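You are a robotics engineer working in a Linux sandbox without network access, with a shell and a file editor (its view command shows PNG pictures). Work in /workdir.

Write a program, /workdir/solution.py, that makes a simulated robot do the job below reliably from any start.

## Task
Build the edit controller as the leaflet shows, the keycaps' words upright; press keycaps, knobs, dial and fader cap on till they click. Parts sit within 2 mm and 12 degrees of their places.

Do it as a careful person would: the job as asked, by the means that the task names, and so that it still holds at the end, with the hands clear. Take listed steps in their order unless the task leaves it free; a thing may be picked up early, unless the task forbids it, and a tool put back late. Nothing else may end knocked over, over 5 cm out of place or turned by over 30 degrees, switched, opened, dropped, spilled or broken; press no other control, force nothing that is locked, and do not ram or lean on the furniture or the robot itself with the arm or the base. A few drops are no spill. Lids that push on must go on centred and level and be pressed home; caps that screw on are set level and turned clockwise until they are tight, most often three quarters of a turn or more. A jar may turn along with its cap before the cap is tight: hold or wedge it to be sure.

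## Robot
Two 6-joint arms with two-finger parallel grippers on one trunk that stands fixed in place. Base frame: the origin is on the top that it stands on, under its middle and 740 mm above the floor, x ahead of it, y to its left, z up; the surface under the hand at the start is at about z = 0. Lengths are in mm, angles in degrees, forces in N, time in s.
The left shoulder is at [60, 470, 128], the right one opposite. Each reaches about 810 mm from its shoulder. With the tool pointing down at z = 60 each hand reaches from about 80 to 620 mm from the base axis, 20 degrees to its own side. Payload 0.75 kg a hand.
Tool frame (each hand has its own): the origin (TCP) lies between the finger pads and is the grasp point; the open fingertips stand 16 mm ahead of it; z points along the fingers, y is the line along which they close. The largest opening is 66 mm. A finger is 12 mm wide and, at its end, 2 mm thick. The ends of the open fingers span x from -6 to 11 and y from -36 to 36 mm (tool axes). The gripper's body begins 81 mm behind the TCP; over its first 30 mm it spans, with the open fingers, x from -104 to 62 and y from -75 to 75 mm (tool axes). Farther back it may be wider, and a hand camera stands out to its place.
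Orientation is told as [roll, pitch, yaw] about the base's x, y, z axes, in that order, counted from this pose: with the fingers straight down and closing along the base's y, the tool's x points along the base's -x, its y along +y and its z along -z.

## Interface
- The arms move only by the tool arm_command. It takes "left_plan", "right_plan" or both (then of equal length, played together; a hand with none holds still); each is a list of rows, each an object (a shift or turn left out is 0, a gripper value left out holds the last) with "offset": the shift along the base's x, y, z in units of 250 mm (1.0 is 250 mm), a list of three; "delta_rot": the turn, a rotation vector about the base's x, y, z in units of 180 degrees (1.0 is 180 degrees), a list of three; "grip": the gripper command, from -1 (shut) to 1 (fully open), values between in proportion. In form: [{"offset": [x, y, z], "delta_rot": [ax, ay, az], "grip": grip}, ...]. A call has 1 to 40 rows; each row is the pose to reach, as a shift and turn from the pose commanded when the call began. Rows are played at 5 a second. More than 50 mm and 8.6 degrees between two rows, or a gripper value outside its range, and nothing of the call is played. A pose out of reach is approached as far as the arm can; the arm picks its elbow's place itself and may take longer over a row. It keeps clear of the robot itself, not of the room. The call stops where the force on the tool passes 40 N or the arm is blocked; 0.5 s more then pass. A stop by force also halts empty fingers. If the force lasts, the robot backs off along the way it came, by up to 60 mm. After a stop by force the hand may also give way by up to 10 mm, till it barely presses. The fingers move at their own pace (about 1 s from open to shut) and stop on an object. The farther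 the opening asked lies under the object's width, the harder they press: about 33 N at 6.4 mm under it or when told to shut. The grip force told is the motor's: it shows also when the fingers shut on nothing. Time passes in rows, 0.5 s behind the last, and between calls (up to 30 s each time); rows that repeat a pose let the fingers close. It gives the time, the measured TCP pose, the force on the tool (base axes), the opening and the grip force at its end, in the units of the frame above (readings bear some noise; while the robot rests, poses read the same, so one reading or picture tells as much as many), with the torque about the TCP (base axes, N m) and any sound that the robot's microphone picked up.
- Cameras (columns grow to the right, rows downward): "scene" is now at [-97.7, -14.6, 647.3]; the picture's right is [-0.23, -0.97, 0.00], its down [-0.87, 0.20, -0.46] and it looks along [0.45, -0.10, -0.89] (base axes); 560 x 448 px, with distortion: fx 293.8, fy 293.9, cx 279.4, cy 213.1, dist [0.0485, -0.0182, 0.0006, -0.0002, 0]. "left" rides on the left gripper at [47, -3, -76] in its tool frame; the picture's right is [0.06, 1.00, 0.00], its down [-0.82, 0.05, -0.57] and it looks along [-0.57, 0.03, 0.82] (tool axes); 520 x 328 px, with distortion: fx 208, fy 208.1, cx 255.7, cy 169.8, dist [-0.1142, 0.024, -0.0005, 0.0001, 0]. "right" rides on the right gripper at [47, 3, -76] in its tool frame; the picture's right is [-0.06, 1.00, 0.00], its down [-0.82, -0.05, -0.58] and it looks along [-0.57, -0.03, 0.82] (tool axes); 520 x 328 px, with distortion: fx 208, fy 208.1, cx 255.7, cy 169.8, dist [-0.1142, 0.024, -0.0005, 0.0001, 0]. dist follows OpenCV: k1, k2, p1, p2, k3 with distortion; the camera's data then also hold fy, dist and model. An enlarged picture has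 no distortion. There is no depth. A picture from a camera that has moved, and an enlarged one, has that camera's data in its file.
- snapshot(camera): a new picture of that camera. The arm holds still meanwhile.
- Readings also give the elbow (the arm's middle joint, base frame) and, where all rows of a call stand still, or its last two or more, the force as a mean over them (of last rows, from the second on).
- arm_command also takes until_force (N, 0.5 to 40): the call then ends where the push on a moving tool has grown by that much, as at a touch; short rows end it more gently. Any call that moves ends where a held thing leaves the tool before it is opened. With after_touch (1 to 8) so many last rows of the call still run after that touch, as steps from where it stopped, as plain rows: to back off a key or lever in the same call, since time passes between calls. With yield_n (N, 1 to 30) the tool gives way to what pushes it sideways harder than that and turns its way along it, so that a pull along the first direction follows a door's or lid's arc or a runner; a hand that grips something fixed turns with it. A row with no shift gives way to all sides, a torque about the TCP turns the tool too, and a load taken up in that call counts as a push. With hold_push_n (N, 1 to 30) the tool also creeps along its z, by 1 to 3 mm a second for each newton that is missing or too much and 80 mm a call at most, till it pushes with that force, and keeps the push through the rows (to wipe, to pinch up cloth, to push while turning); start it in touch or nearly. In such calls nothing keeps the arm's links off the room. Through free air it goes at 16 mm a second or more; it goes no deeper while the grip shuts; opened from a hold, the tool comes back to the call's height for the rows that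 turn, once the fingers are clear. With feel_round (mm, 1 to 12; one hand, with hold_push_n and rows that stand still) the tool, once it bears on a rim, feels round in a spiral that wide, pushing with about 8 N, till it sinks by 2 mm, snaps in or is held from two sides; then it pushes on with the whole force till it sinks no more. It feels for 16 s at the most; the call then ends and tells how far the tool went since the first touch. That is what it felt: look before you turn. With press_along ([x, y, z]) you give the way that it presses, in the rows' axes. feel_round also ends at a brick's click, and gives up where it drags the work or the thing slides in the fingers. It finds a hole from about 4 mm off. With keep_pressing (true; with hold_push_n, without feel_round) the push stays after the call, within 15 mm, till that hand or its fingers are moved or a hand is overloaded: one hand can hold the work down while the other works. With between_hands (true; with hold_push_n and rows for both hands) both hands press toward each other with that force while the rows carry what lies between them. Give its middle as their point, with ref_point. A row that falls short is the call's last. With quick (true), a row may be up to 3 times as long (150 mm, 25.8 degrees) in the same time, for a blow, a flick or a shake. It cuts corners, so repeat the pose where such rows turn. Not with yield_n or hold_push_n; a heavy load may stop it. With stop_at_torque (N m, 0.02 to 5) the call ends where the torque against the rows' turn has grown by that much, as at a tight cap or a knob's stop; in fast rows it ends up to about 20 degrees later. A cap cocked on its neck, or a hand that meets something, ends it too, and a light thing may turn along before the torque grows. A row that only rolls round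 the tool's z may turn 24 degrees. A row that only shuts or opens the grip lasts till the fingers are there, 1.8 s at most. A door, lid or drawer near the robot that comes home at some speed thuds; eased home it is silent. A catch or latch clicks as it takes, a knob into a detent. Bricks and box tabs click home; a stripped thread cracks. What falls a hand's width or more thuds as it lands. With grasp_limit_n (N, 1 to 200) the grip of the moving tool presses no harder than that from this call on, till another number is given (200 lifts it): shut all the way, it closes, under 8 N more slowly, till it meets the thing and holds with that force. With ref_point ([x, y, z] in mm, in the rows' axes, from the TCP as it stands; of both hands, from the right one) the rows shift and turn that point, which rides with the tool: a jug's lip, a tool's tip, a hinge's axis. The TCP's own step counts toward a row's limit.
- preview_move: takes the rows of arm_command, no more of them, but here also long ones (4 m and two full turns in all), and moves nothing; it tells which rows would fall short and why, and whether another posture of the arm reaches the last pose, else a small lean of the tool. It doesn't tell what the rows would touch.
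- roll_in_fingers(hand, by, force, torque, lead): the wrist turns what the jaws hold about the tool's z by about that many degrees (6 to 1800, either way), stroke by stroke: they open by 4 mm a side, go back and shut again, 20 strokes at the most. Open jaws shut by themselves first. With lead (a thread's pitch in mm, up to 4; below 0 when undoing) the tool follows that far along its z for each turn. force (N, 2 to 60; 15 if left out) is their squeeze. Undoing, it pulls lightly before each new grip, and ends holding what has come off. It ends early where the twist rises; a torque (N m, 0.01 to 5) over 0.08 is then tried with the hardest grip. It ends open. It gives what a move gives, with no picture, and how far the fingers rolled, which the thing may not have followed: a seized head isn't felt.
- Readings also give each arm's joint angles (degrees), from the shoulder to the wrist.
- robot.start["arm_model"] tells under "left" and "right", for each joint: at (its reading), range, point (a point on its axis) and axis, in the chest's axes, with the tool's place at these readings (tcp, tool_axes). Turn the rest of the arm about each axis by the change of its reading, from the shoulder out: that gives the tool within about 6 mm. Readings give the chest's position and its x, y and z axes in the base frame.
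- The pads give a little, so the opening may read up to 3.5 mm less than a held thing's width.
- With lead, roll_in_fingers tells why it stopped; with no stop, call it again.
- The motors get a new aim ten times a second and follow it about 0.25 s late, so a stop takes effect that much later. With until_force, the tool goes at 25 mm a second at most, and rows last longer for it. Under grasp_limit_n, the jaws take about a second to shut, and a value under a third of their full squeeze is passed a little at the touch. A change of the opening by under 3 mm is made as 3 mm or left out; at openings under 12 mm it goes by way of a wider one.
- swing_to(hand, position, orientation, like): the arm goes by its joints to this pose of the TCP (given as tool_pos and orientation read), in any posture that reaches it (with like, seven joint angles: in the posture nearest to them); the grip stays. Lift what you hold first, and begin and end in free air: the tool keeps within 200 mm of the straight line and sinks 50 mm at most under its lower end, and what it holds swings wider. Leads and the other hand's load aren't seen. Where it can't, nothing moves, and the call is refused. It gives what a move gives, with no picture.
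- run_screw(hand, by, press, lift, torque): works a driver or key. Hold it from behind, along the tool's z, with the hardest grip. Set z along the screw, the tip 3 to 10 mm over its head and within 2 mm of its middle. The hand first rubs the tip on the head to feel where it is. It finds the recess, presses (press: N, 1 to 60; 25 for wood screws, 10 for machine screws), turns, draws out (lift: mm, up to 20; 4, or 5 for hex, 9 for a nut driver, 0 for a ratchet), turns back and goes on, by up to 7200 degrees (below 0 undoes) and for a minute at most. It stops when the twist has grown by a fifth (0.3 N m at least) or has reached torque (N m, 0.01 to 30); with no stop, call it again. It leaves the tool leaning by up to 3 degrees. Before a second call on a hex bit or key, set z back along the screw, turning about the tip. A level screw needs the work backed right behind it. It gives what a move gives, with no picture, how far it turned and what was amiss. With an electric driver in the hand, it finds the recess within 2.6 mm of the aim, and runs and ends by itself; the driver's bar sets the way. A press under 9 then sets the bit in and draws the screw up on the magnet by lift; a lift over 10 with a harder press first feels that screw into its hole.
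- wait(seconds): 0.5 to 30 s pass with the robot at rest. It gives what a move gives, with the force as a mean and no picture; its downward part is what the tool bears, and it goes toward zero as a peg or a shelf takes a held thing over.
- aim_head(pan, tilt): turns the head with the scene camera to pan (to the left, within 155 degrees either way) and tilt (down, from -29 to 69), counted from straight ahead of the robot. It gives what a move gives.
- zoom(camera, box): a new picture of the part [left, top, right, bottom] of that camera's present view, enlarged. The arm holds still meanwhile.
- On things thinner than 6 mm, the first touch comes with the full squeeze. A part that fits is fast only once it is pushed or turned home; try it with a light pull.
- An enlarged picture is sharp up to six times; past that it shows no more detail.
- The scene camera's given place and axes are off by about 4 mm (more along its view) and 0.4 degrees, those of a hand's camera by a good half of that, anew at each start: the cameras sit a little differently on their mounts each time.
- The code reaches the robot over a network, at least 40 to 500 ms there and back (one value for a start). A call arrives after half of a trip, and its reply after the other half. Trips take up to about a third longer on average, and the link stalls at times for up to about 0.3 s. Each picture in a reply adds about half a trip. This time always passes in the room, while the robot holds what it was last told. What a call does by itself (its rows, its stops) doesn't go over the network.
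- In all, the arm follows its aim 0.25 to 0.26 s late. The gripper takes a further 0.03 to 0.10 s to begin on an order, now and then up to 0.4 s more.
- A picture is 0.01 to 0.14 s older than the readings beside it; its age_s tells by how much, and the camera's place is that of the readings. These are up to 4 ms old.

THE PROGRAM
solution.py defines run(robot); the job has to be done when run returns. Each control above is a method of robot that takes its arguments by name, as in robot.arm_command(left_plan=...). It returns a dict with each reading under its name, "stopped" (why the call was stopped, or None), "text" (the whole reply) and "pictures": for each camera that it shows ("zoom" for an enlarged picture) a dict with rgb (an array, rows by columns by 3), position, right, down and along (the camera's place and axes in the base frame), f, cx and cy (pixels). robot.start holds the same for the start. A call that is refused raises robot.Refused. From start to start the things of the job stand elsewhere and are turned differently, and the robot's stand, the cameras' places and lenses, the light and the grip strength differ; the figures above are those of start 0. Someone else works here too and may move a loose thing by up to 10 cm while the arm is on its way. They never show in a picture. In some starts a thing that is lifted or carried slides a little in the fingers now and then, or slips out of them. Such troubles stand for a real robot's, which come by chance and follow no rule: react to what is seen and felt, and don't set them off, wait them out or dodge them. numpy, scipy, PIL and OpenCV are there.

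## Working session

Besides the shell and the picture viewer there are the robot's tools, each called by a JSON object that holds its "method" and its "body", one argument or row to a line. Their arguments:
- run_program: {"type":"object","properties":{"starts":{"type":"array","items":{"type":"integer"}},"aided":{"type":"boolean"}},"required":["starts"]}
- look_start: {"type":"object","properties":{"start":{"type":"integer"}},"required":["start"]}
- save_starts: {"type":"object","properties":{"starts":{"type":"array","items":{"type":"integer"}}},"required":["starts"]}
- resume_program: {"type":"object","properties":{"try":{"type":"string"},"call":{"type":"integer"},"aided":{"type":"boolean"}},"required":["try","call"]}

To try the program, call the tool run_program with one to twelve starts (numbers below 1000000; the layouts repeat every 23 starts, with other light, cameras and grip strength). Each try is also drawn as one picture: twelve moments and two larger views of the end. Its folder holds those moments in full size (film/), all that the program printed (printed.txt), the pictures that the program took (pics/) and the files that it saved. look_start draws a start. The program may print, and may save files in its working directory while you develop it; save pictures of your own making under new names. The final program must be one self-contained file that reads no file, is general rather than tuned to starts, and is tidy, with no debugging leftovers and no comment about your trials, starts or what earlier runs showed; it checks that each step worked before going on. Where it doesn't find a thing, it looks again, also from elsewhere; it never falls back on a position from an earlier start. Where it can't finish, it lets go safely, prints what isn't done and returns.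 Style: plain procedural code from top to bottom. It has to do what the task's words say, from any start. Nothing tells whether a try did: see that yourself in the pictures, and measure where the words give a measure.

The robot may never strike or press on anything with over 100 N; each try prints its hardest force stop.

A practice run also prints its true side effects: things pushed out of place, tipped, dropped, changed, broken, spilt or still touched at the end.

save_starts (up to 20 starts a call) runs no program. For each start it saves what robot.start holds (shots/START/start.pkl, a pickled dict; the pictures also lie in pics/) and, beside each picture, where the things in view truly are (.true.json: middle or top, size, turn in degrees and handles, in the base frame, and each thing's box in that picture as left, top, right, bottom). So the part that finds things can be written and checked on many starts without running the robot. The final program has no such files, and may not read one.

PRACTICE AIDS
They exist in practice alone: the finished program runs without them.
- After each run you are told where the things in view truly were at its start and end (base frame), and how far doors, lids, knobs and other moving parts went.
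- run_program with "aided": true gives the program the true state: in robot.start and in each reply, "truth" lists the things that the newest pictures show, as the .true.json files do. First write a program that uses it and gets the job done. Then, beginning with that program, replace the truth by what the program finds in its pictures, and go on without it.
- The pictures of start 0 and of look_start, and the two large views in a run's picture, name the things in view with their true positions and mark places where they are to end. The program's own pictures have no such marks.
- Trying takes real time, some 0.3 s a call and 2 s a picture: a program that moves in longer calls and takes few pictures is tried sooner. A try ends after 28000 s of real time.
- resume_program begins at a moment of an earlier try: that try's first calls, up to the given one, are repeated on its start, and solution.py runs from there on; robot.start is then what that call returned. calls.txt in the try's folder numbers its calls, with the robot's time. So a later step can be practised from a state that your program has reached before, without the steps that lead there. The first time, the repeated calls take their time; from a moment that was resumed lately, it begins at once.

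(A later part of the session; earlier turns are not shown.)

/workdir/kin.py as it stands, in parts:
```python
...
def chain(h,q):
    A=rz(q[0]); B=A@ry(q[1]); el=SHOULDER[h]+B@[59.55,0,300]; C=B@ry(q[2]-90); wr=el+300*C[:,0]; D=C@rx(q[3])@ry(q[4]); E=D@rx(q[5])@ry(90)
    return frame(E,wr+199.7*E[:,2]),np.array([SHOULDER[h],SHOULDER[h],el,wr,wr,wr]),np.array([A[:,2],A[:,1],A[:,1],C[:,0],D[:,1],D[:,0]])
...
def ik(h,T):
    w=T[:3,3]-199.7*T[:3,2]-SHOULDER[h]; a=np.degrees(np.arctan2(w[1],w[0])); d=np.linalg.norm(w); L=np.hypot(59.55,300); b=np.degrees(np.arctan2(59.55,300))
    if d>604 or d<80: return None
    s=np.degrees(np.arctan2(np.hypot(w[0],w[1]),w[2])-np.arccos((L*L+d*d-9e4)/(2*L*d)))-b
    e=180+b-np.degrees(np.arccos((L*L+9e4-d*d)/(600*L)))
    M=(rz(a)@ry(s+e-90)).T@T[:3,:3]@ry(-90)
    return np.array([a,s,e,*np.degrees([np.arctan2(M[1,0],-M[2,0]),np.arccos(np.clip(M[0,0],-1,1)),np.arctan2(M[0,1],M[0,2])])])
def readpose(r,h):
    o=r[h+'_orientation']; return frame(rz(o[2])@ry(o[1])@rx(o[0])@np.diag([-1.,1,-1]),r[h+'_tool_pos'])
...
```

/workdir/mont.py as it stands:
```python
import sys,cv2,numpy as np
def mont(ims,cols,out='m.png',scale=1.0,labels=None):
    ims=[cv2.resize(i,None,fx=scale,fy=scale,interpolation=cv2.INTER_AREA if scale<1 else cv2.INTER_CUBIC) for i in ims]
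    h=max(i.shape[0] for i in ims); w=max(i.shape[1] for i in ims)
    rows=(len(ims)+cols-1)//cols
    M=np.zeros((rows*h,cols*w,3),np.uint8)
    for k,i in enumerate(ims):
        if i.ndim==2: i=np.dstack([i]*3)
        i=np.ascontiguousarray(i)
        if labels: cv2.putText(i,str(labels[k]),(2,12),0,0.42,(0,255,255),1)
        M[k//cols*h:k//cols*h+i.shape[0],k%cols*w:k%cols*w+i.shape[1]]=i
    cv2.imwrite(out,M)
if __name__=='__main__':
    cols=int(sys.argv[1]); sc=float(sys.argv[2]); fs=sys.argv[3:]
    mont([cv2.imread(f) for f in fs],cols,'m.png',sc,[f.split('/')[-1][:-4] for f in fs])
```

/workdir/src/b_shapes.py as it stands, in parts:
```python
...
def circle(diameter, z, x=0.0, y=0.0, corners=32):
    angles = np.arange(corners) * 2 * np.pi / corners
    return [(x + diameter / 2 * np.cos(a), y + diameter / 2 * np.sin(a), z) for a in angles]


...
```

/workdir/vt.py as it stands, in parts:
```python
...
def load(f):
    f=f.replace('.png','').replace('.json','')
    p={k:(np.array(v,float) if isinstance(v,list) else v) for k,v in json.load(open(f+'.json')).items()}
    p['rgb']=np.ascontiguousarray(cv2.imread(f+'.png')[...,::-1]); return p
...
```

```bash
cd /workdir; cat > plot.py <<'E'
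import numpy as np,cv2
def plot(series,title='',W=470,H=300):
    im=np.full((H,W,3),255,np.uint8); a=np.vstack(series); lo,hi=a.min(0),a.max(0); hi=np.maximum(hi,lo+1e-6)
    f=lambda p:(int(40+(p[0]-lo[0])/(hi[0]-lo[0])*(W-50)),int(H-20-(p[1]-lo[1])/(hi[1]-lo[1])*(H-45)))
    for s,c in zip(series,[(200,0,0),(0,0,220),(0,140,0),(0,140,200),(160,0,160),(0,0,0)]*5):
        for p,q in zip(s,s[1:]): cv2.line(im,f(p),f(q),c,1,cv2.LINE_AA)
        for p in s: cv2.circle(im,f(p),2,c,-1)
    cv2.putText(im,f'{title} x {lo[0]:.2f}..{hi[0]:.2f} y {lo[1]:.2f}..{hi[1]:.2f}',(4,14),0,.45,(0,0,0)); return im
E
python3 - <<'E'
from dev import *
import kin
from plot import plot
ds=sorted(glob.glob('runs/010*')); L=[pickle.load(open(d+'/log.pkl','rb')) for d in ds]; ims=[]
for j in range(6):
    ser=[]
    for log in L:
        A=np.array([np.r_[t[2],kin.ik('left',kin.readpose(r,'left'))] for n,t,r in log if t[0]=='ramp' and t[1]==j])
        ser.append(np.c_[A[:,j],A[:,6+j]]-A[0,j]); print(j,'drift of all joints',np.ptp(A[:,6:],axis=0))
    ims.append(plot(ser,f'j{j}'))
mont(ims,3)
for log in L:
    for n,t,r in [x for x in log if x[1][0]=='press'][::2]:
        T=kin.readpose(r,'left'); q=kin.ik('left',T); _,pts,ax=kin.chain('left',q)
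        tau=(np.cross(ax,T[:3,3]-pts)/1000)@r['left_contact_force']+ax@r['left_torque']
        print(T[:3,3],r['left_contact_force'],'dq',t[2]-q,'tau',-tau)
E
mkdir -p data/fing; for d in runs/010*; do for f in $d/pics/*zoom*; do cp $f data/fing/${d##*start}_$(basename $f); done; cp $d/log.pkl data/fing/${d##*start}_log.pkl; done
```

```text
0 drift of all joints [0.9  0.11 0.38 0.22 0.73 0.56]
0 drift of all joints [0.93 0.77 1.36 0.21 0.87 0.32]
1 drift of all joints [0.12 0.65 0.47 0.13 0.87 0.14]
1 drift of all joints [0.26 0.71 0.6  0.28 0.92 0.18]
2 drift of all joints [0.07 0.46 2.4  0.12 1.07 0.06]
2 drift of all joints [0.08 0.42 1.95 0.35 1.04 0.1 ]
3 drift of all joints [0.06 0.22 0.51 1.2  0.76 0.13]
3 drift of all joints [0.09 0.2  0.55 1.64 0.91 0.22]
4 drift of all joints [0.06 0.13 0.45 0.2  1.43 0.09]
4 drift of all joints [0.06 0.12 0.44 0.1  1.5  0.16]
5 drift of all joints [0.06 0.1  0.27 0.26 0.95 2.16]
5 drift of all joints [0.07 0.09 0.18 0.31 0.78 1.95]
[277.3  12.8  56.5] [-3.3, 3.7, 7.2] dq [ 0.17 -0.05 -0.37 -0.09 -0.16 -0.01] tau [ 0.63  3.3   0.7   0.25 -0.98  0.07]
[277.3  12.9  56.4] [0.1, -0.6, 13.6] dq [ 0.15  0.57 -0.2  -0.04  0.08 -0.05] tau [ 0.02  6.83  3.95  0.04 -0.02  0.06]
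[277.3  12.9  56.4] [0.3, -0.9, 17.5] dq [ 0.15  1.08  0.19 -0.04  0.08 -0.05] tau [ 0.06  8.85  5.18  0.07  0.06 -0.  ]
[277.3  12.9  56.5] [-1.8, 3.6, 19.1] dq [ 0.13  1.53  0.7   0.01 -0.08 -0.07] tau [-0.01  9.52  4.44  0.06 -0.73  0.05]
[277.4  12.8  56.5] [-2.5, 6.3, 23.7] dq [ 0.14  1.92  1.3  -0.04 -0.31  0.05] tau [-0.25 11.64  4.96 -0.06 -1.32  0.02]
[277.1  14.5  58.7] [-1.0, 1.7, 12.9] dq [ 0.15  0.23 -0.43 -0.19 -0.64 -0.11] tau [ 0.2   6.1   2.84 -0.   -0.73 -0.11]
[277.1  14.5  58.8] [-2.6, 4.7, 15.9] dq [ 0.15  0.75 -0.03 -0.19 -0.66 -0.11] tau [ 0.28  7.43  2.79  0.08 -1.36 -0.12]
[277.1  14.5  58.8] [-3.1, 4.4, 19.4] dq [ 0.11  1.29  0.3  -0.1  -0.6  -0.07] tau [ 0.46  9.23  3.83  0.2  -1.34 -0.  ]
[277.1  14.6  58.8] [-1.7, 4.1, 24.3] dq [ 0.11  1.98  0.37 -0.09 -0.24 -0.08] tau [-0.09 11.65  5.37  0.02 -1.27 -0.03]
[277.1  14.6  58.8] [1.0, -1.3, 30.6] dq [ 0.11  2.49  0.76 -0.09 -0.24 -0.08] tau [-0.17 15.19  8.81  0.06 -0.14 -0.  ]
```

View /workdir/m.png

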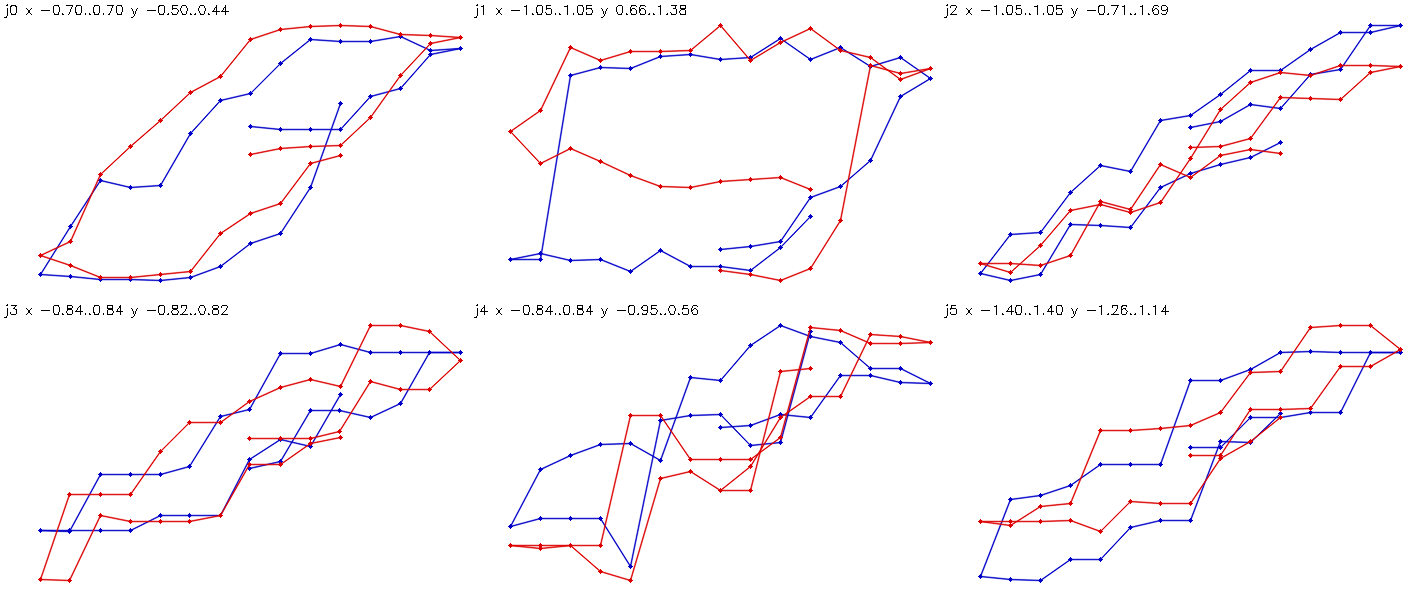

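```bash
cd /workdir; ls; wc -l src/*.py
```

```text
data
dev.py
exp_survey.py
explib.py
explib2.py
kin.py
m.png
m1.png
mont.py
pics
plot.py
runs
shots
show_truth.py
solution.py
src
start0
t_arm.py
t_case.py
t_dims.py
t_k.py
vt.py
   90 src/a_head.py
   38 src/b_shapes.py
   18 src/b_z_parts.py
  202 src/c_fit.py
  348 total
```

```bash
cd /workdir; cat src/a_head.py src/b_shapes.py src/b_z_parts.py
```

```text
"""Builds the edit controller: switches, keycaps, fader cap, knobs, shuttle ring and jog dial, in the leaflet's order.

Lengths are in mm and angles in degrees. A pose is a 4 x 4 matrix. A part's frame has its origin in the middle of its
underside and z up; the case's frame has its origin in the middle of its top, x to the right and y to the back.
"""
import itertools
import re

import cv2
import numpy as np
from scipy.optimize import least_squares
from scipy.spatial import ConvexHull
from scipy.spatial.transform import Rotation

cv2.setNumThreads(1)
norm = np.linalg.norm
inv = np.linalg.inv
UP = np.array([0.0, 0.0, 1.0])


# ---------------------------------------------------------------- poses

def rx(angle):
    c, s = np.cos(np.radians(angle)), np.sin(np.radians(angle))
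    return np.array([[1, 0, 0], [0, c, -s], [0, s, c]])


def ry(angle):
    c, s = np.cos(np.radians(angle)), np.sin(np.radians(angle))
    return np.array([[c, 0, s], [0, 1, 0], [-s, 0, c]])


def rz(angle):
    c, s = np.cos(np.radians(angle)), np.sin(np.radians(angle))
    return np.array([[c, -s, 0], [s, c, 0], [0, 0, 1]])


def turn(vector):
    return cv2.Rodrigues(np.radians(np.asarray(vector, float)))[0]


def turn_vector(matrix):
    return Rotation.from_matrix(matrix[:3, :3]).as_rotvec(degrees=True)


def frame(rotation=None, position=(0, 0, 0)):
    pose = np.eye(4)
    if rotation is not None:
        pose[:3, :3] = rotation
    pose[:3, 3] = position
    return pose


def shift(x, y, z):
    return frame(None, (x, y, z))


def moved(pose, vector):
    return shift(*vector) @ pose


def apply(pose, points):
    return np.asarray(points, float) @ pose[:3, :3].T + pose[:3, 3]


def twist(change):
    """The pose for a small shift (first three numbers) and turn (last three)."""
    return frame(turn(change[3:]), change[:3])


def untwist(pose):
    return np.r_[pose[:3, 3], turn_vector(pose)]


def unit(vector):
    return np.asarray(vector, float) / max(norm(vector), 1e-9)


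def angle_between(a, b):
    return np.degrees(np.arccos(np.clip(unit(a) @ unit(b), -1, 1)))


def turn_onto(a, b):
    """The smallest rotation that takes direction a to direction b."""
    axis = np.cross(a, b)
    if norm(axis) < 1e-6:
        axis = np.cross(a, [0.3, 0.5, 0.8])
    return turn(unit(axis) * angle_between(a, b))


# ---------------------------------------------------------------- shapes
# A shape is a list of convex pieces, each of one material. A flat piece is a mark that shows from one side only.

def piece(material, points):
    points = np.array(points, float)
    planes = np.unique(ConvexHull(points).equations.round(5), axis=0)
    middle = (points.min(0) + points.max(0)) / 2
    return dict(material=material, points=points, planes=planes, middle=middle, radius=norm(points - middle, axis=1).max())


def mark(material, points, side=1):
    return dict(material=material, points=np.array(points, float), side=side)


def oblong(width, depth, z, x=0.0, y=0.0):
    return [(x + i * width / 2, y + j * depth / 2, z) for i, j in ((1, 1), (-1, 1), (-1, -1), (1, -1))]


def circle(diameter, z, x=0.0, y=0.0, corners=32):
    angles = np.arange(corners) * 2 * np.pi / corners
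    return [(x + diameter / 2 * np.cos(a), y + diameter / 2 * np.sin(a), z) for a in angles]


def square_piece(material, *levels):
    return piece(material, [p for width, z in levels for p in oblong(width, width, z)])


def round_piece(material, *levels, x=0.0, y=0.0):
    return piece(material, [p for diameter, z in levels for p in circle(diameter, z, x, y)])


def rounded_block(material, width, depth, height, radius):
    steps = np.radians([0, 30, 60, 90])
    corner = np.unique(np.round([(np.cos(a) * np.cos(b), np.sin(a) * np.cos(b), np.sin(b)) for a in steps for b in steps], 6), axis=0)
    corner = corner * radius + np.array([width, depth, height]) / 2 - radius
    return piece(material, np.vstack([corner * signs for signs in itertools.product((1, -1), repeat=3)]) + (0, 0, height / 2))


# Hue range and least saturation of the coloured materials.
HUES = dict(red=(-14, 8, 0.45), orange=(17, 33, 0.52), yellow=(44, 60, 0.5), green=(112, 150, 0.4), blue=(205, 228, 0.36),
            purple=(255, 295, 0.25), brown=(8, 26, 0.42), gold=(32, 50, 0.55))

BOARD_HEIGHT = 15.0
CASE_HEIGHT = 26.0
SOCKETS = [(x, y) for y in (26, -26) for x in (-100, -64, -28)]
LEVER, SHAFTS, HUB = (18, 8), [(64, 44), (108, 44)], (84, -22)

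CASE_BODY = rounded_block("any", 260, 136, 24, 3)
CASE_BODY = piece("any", CASE_BODY["points"] - (0, 0, 24))
CASE = ([CASE_BODY, mark("dark", oblong(3, 84, 0, LEVER[0])), round_piece("dark", (39, 0), (39, 5), (36, 7), x=HUB[0], y=HUB[1]),
         piece(None, oblong(12, 6, 0, *LEVER) + oblong(12, 6, 2, *LEVER)), piece(None, oblong(8, 3, 0, *LEVER) + oblong(8, 3, 13, *LEVER)),
         round_piece(None, (6, 7), (6, 17), x=HUB[0], y=HUB[1])]
        + [mark("dark", oblong(16.4, 16.4, 0, x, y)) for x, y in SOCKETS]
        + [mark("dark", oblong(7.5, 0.8, 0, LEVER[0] + x, y)) for x in (-5.25, 5.25) for y in range(-36, 37, 12)]
        + [round_piece("any", (6, 0), (6, 1), x=x, y=y) for x in (-122, 122) for y in (-60, 60)]
        + [round_piece(None, (6, 0), (6, 14), x=x, y=y) for x, y in SHAFTS])
```

```bash
cd /workdir; cat src/c_fit.py; cat dev.py; cat kin.py
```

```text
# ---------------------------------------------------------------- fitting shapes to pictures

def as_view(picture, camera=None, white=(1, 1, 1)):
    """A picture without distortion, with its colours balanced and its camera's pose."""
    if camera is None:
        camera = frame(np.array([picture["right"], picture["down"], picture["along"]]).T, picture["position"])
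        camera[:3, :3] = Rotation.from_matrix(camera[:3, :3]).as_matrix()
    rgb = cv2.GaussianBlur(np.asarray(picture["rgb"], np.float32), (0, 0), 0.7) / np.float32(white)
    return dict(rgb=rgb, camera=camera, f=picture["f"], centre=np.array([picture["cx"], picture["cy"]]) - 0.5)


def project(view, points):
    local = (np.asarray(points, float) - view["camera"][:3, 3]) @ view["camera"][:3, :3]
    return view["centre"] + view["f"] * local[..., :2] / np.maximum(local[..., 2:], 5)


def ray(view, pixels):
    flat = (np.asarray(pixels, float) - view["centre"]) / view["f"]
    return np.concatenate([flat, np.ones_like(flat[..., :1])], -1) @ view["camera"][:3, :3].T


def on_level(view, pixels, z):
    """Where the rays through these pixels meet the level plane at height z."""
    rays, eye = ray(view, pixels), view["camera"][:3, 3]
    return eye + rays * (z - eye[2]) / rays[..., 2:]


def inside(view, pixels, margin=3):
    rows, columns = view["rgb"].shape[:2]
    return ((pixels >= margin) & (pixels < (columns - margin, rows - margin))).all(-1)


def sample(image, pixels):
    pixels = np.asarray(pixels, np.float32)
    return cv2.remap(image, pixels[..., 0], pixels[..., 1], cv2.INTER_LINEAR, borderMode=cv2.BORDER_REPLICATE)


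def ramp(value, low, high):
    return np.clip((value - low) / (high - low), 0, 1)


def likeness(rgb, material):
    """How much each colour looks like the material, from 0 to 1."""
    hsv = cv2.cvtColor(np.ascontiguousarray(rgb, np.float32).reshape(1, -1, 3), cv2.COLOR_RGB2HSV).reshape(rgb.shape)
    first, last, palest = HUES[material]
    off = np.abs((hsv[..., 0] - (first + last) / 2 + 180) % 360 - 180) - (last - first) / 2
    vivid = hsv[..., 1] * hsv[..., 2] / (hsv[..., 2] + 12)
    return ramp(off, 5, 0) * ramp(vivid, palest - 0.08, palest + 0.08) * ramp(hsv[..., 2], 25, 45)


def covered(points, eye, pieces, margin=-0.05):
    """Which points lie behind one of the pieces, seen from the eye."""
    hit = np.zeros(len(points), bool)
    rays = points - eye
    length = norm(rays, axis=1)
    for one in pieces:
        if "planes" not in one:
            continue
        aim = one["middle"] - eye
        near = np.flatnonzero(aim @ aim - (rays @ aim / length) ** 2 < (one["radius"] + abs(margin)) ** 2)
        if len(near):
            clear = one["planes"][:, :3] @ eye + one["planes"][:, 3] - margin
            rate = rays[near] @ one["planes"][:, :3].T
            cross = -clear / np.where(np.abs(rate) < 1e-9, 1e-9, rate)
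            enter = np.where(rate < 0, cross, 0).max(1)
            hit[near] |= enter < np.where(rate >= 0, cross, 1).min(1).clip(max=1)
    return hit


def outline(view, shape, pose, blockers=(), spacing=4.0):
    """Points along the shape's visible contours: their places on the shape, outward normals in the picture, materials."""
    eye = apply(inv(pose), view["camera"][:3, 3])
    places, normals, materials = [np.zeros((0, 3))], [np.zeros((0, 2))], []
    for one in shape:
        if one["material"] is None or ("side" in one and one["side"] * unit(eye - one["points"][0])[2] < 0.25):
            continue
        world = apply(pose, one["points"])
        if ((world - view["camera"][:3, 3]) @ view["camera"][:3, 2]).min() < 25:
            continue
        pixels = project(view, world)
        order = cv2.convexHull(pixels.astype(np.float32), returnPoints=False).ravel()
        following = np.roll(order, -1)
        sides = pixels[following] - pixels[order]
        lengths = norm(sides, axis=1) + 1e-9
        ends = np.cumsum(lengths)
        count = max(int(ends[-1] / spacing), 6)
        along = (np.arange(count) + 0.5) * ends[-1] / count
        k = np.searchsorted(ends, along)
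        share = 1 - (ends[k] - along) / lengths[k]
        points = one["points"][order[k]] * (1 - share[:, None]) + one["points"][following[k]] * share[:, None]
        keep = ~covered(points, eye, [other for other in shape if other is not one])
        if len(one["points"]) <= 12:
            keep &= np.minimum(share, 1 - share) * lengths[k] > 1.5
        places.append(points[keep])
        normals.append((sides[k, ::-1] * (1, -1) / lengths[k, None])[keep])
        materials += [one["material"]] * keep.sum()
    places, normals, materials = np.vstack(places), np.vstack(normals), np.array(materials, str)
    world = apply(pose, places)
    keep = inside(view, project(view, world))
    for other, other_pose in blockers:
        back = inv(other_pose)
        keep &= ~covered(apply(back, world), apply(back, view["camera"][:3, 3]), other, 1.0)
    return places[keep], normals[keep], materials[keep]


def edge_strength(inner, outer, material):
    """How well the step between two colours suits the border of the material, from 0 to 1."""
    level = (inner + outer).mean(-1) / 2 + 25
    step = norm(inner - outer, axis=-1) / level
    strength = step / (step + 0.15)
    if material in HUES:
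        return strength
    brighter = (inner - outer).sum(-1) > 0
    if material == "dark":
        return strength * ~brighter
    return strength * np.where(brighter, 1, 0.6) if material == "light" else strength


def edge_profiles(view, pixels, normals, materials, reach):
    """Along each normal: the strength of the edges that are there, and their exact offsets in pixels."""
    offsets = np.arange(-reach - 3, reach + 4)
    lines = pixels[:, None] + offsets[:, None] * normals[:, None]
    across = normals[:, None, ::-1] * (1, -1)
    colours = sum(sample(view["rgb"], lines + k * across) for k in (-1.2, 0, 1.2)) / 3
    slope = norm(colours[:, 4:-2] - colours[:, 2:-4], axis=-1)
    before = norm(colours[:, 3:-3] - colours[:, 1:-5], axis=-1)
    after = norm(colours[:, 5:-1] - colours[:, 3:-3], axis=-1)
    exact = offsets[3:-3] + np.clip((after - before) / (2 * np.maximum(2 * slope - before - after, 1e-3)), -0.6, 0.6)
    strength = np.zeros_like(slope)
    for material in set(materials):
        rows = materials == material
        strength[rows] = edge_strength(colours[rows, 2:-4], colours[rows, 4:-2], material)
        if material in HUES:
            like = likeness(colours[rows], material)
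            strength[rows] *= 0.2 + 0.8 * np.clip(like[:, :-6] - like[:, 6:], 0, 1)
    return strength * (slope >= before) * (slope > after), exact


def pixel_motion(view, pose, places, normals):
    """How far each contour point moves along its normal for a twist of the pose."""
    local = apply(inv(view["camera"]) @ pose, places)
    rate = np.c_[normals, -(normals * local[:, :2]).sum(1) / local[:, 2]] * view["f"] / local[:, 2:]
    rate = rate @ view["camera"][:3, :3].T @ pose[:3, :3]
    return np.c_[rate, np.radians(np.cross(places, rate))]


def best_shift(view, pixels, normals, materials, reach, stride=1):
    """The shift in the picture that lays the contour points best on edges, and the mean edge strength there."""
    steps = np.arange(-reach, reach + 1, stride)
    grid = np.stack(np.meshgrid(steps, steps), -1).reshape(-1, 2)
    total = np.zeros(len(grid))
    for material in set(materials):
        rows = materials == material
        spots, half = pixels[rows, None] + grid, normals[rows, None] * max(1.2, stride)
        inner, outer = sample(view["rgb"], spots - half), sample(view["rgb"], spots + half)
        strength = edge_strength(inner, outer, material)
        if material in HUES:
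            strength *= 0.2 + 0.8 * np.clip(likeness(inner, material) - likeness(outer, material), 0, 1)
        total += strength.sum(0)
    total *= 1 - 0.05 * norm(grid, axis=1) ** 2 / reach ** 2
    return grid[total.argmax()], total.max() / len(pixels)


def fit(view, shape, guess, doubt, blockers=(), search=0.0, widths=(4, 2.5, 1.5, 1, 0.7), spacing=4.0):
    """Refines a pose by the edges in a picture.

    doubt is the guess's covariance for twists, or its six standard deviations; search is how far off it may be in mm.
    Returns the pose, the share of the contours that was found, and the covariance.
    """
    trust = inv(np.diag(np.square(doubt)) if np.ndim(doubt) == 1 else doubt)
    pose, score, information = guess, 0.0, trust
    for width in ([0] if search else []) + list(widths):
        places, normals, materials = outline(view, shape, pose, blockers, spacing * (1 if width else 1.7))
        if len(places) < 10:
            return guess, 0.0, inv(trust)
        pixels = project(view, apply(pose, places))
        motion = pixel_motion(view, pose, places, normals)
        so_far = untwist(inv(guess) @ pose)
        if not width:
            distance = norm(apply(pose, places).mean(0) - view["camera"][:3, 3])
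            reach = max(int(search * view["f"] / distance), 2)
            stride = reach // 14 + 1
            offset = best_shift(view, pixels, normals, materials, reach, stride)[0]
            if stride > 2:
                offset = offset + best_shift(view, pixels + offset, normals, materials, stride)[0]
            sideways = apply(pose, places).mean(0) - view["camera"][:3, 3]
            pose = moved(pose, view["camera"][:3, :2] @ offset * (sideways @ view["camera"][:3, 2]) / view["f"])
            continue
        strength, exact = edge_profiles(view, pixels, normals, materials, int(2.5 * width + 2))
        change = np.zeros(6)
        for _ in range(4):
            miss = exact - (motion @ change)[:, None]
            votes = strength ** 2 * np.exp(-0.5 * (miss / width) ** 2)
            chosen = np.arange(len(votes)), votes.argmax(1)
            weight = votes[chosen] / (votes.sum(1) + 0.08) / (0.3 + 0.5 * width ** 2)
            information = trust + motion.T @ (motion * weight[:, None])
            change = np.linalg.solve(information, motion.T @ (weight * exact[chosen]) - trust @ so_far)
        pose = pose @ twist(change)
        score = float((ramp(strength, 0.1, 0.45) * np.exp(-0.5 * (miss / max(width, 1)) ** 2)).max(1).mean())
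    return pose, score, inv(information)


import glob,json,pickle,sys,time
import numpy as np
np.set_printoptions(precision=2,suppress=True,linewidth=170)
exec(compile(''.join(open(f).read() for f in sorted(glob.glob('/workdir/src/*.py'))),'all','exec'))
from vt import load,stitch
from mont import mont
def undist(p):
    if 'dist' not in p: return p
    K=np.array([[p['f'],0,p['cx']-.5],[0,p['fy'],p['cy']-.5],[0,0,1]]); k=1.3; h,w=p['rgb'].shape[:2]
    K2=np.array([[p['f']*k,0,w*k/2-.5],[0,p['f']*k,h*k/2-.5],[0,0,1]])
    m=cv2.initUndistortRectifyMap(K,p['dist'],None,K2,(int(w*k),int(h*k)),cv2.CV_32FC1)
    q={a:b for a,b in p.items() if a not in('dist','fy')}; q.update(rgb=cv2.remap(p['rgb'],*m,cv2.INTER_CUBIC),f=p['f']*k,cx=w*k/2,cy=h*k/2); return q
def overlay(view,items,scale=1,crop=None,blockers=(),spacing=4):
    im=np.clip(view['rgb'],0,255).astype(np.uint8)[...,::-1]
    px=[project(view,apply(T,outline(view,sh,T,blockers,spacing)[0])) for sh,T in items]
    o=np.zeros(2,int)
    if crop:
        a=np.vstack(px); c=((a.min(0)+a.max(0))/2 if len(a) else project(view,items[0][1][:3,3])).astype(int); o=np.clip(c-crop//2,0,np.maximum(np.array(im.shape[1::-1])-crop,0)); im=im[o[1]:o[1]+crop,o[0]:o[0]+crop]
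    im=cv2.resize(im,None,fx=scale,fy=scale,interpolation=cv2.INTER_CUBIC if scale>=1 else cv2.INTER_AREA)
    for p in px:
        for u in p: cv2.circle(im,tuple((((u-o+.5)*scale-.5)*16).round().astype(int).tolist()),14,(255,255,0),-1,cv2.LINE_AA,4)
    return im
def truth(s):
    seen={}
    for c in ('scene','left','right'):
        for t in json.load(open(f'/workdir/shots/{s%23}/pics/000_{c}.true.json'))['things']: seen[(t['name'],tuple(t['centre']))]=t
    return list(seen.values())
import numpy as np
from scipy.spatial.transform import Rotation as Rot
SHOULDER={'left':np.array([60.,470,128.1]),'right':np.array([60.,-470,128.1])}
def rx(a): c,s=np.cos(np.radians(a)),np.sin(np.radians(a)); return np.array([[1,0,0],[0,c,-s],[0,s,c]])
def ry(a): c,s=np.cos(np.radians(a)),np.sin(np.radians(a)); return np.array([[c,0,s],[0,1,0],[-s,0,c]])
def rz(a): c,s=np.cos(np.radians(a)),np.sin(np.radians(a)); return np.array([[c,-s,0],[s,c,0],[0,0,1]])
def frame(R,p):
    T=np.eye(4); T[:3,:3]=R; T[:3,3]=p; return T
def chain(h,q):
    A=rz(q[0]); B=A@ry(q[1]); el=SHOULDER[h]+B@[59.55,0,300]; C=B@ry(q[2]-90); wr=el+300*C[:,0]; D=C@rx(q[3])@ry(q[4]); E=D@rx(q[5])@ry(90)
    return frame(E,wr+199.7*E[:,2]),np.array([SHOULDER[h],SHOULDER[h],el,wr,wr,wr]),np.array([A[:,2],A[:,1],A[:,1],C[:,0],D[:,1],D[:,0]])
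def fk(h,q): return chain(h,q)[0]
def ik(h,T):
    w=T[:3,3]-199.7*T[:3,2]-SHOULDER[h]; a=np.degrees(np.arctan2(w[1],w[0])); d=np.linalg.norm(w); L=np.hypot(59.55,300); b=np.degrees(np.arctan2(59.55,300))
    if d>604 or d<80: return None
    s=np.degrees(np.arctan2(np.hypot(w[0],w[1]),w[2])-np.arccos((L*L+d*d-9e4)/(2*L*d)))-b
    e=180+b-np.degrees(np.arccos((L*L+9e4-d*d)/(600*L)))
    M=(rz(a)@ry(s+e-90)).T@T[:3,:3]@ry(-90)
    return np.array([a,s,e,*np.degrees([np.arctan2(M[1,0],-M[2,0]),np.arccos(np.clip(M[0,0],-1,1)),np.arctan2(M[0,1],M[0,2])])])
def readpose(r,h):
    o=r[h+'_orientation']; return frame(rz(o[2])@ry(o[1])@rx(o[0])@np.diag([-1.,1,-1]),r[h+'_tool_pos'])
def readq(r,h):
    q=np.array(r[h+'_joint angles'])[[0,1,3,4,5,6]]; return q*[-1,1,1,-1,1,-1] if h=='left' else q
```

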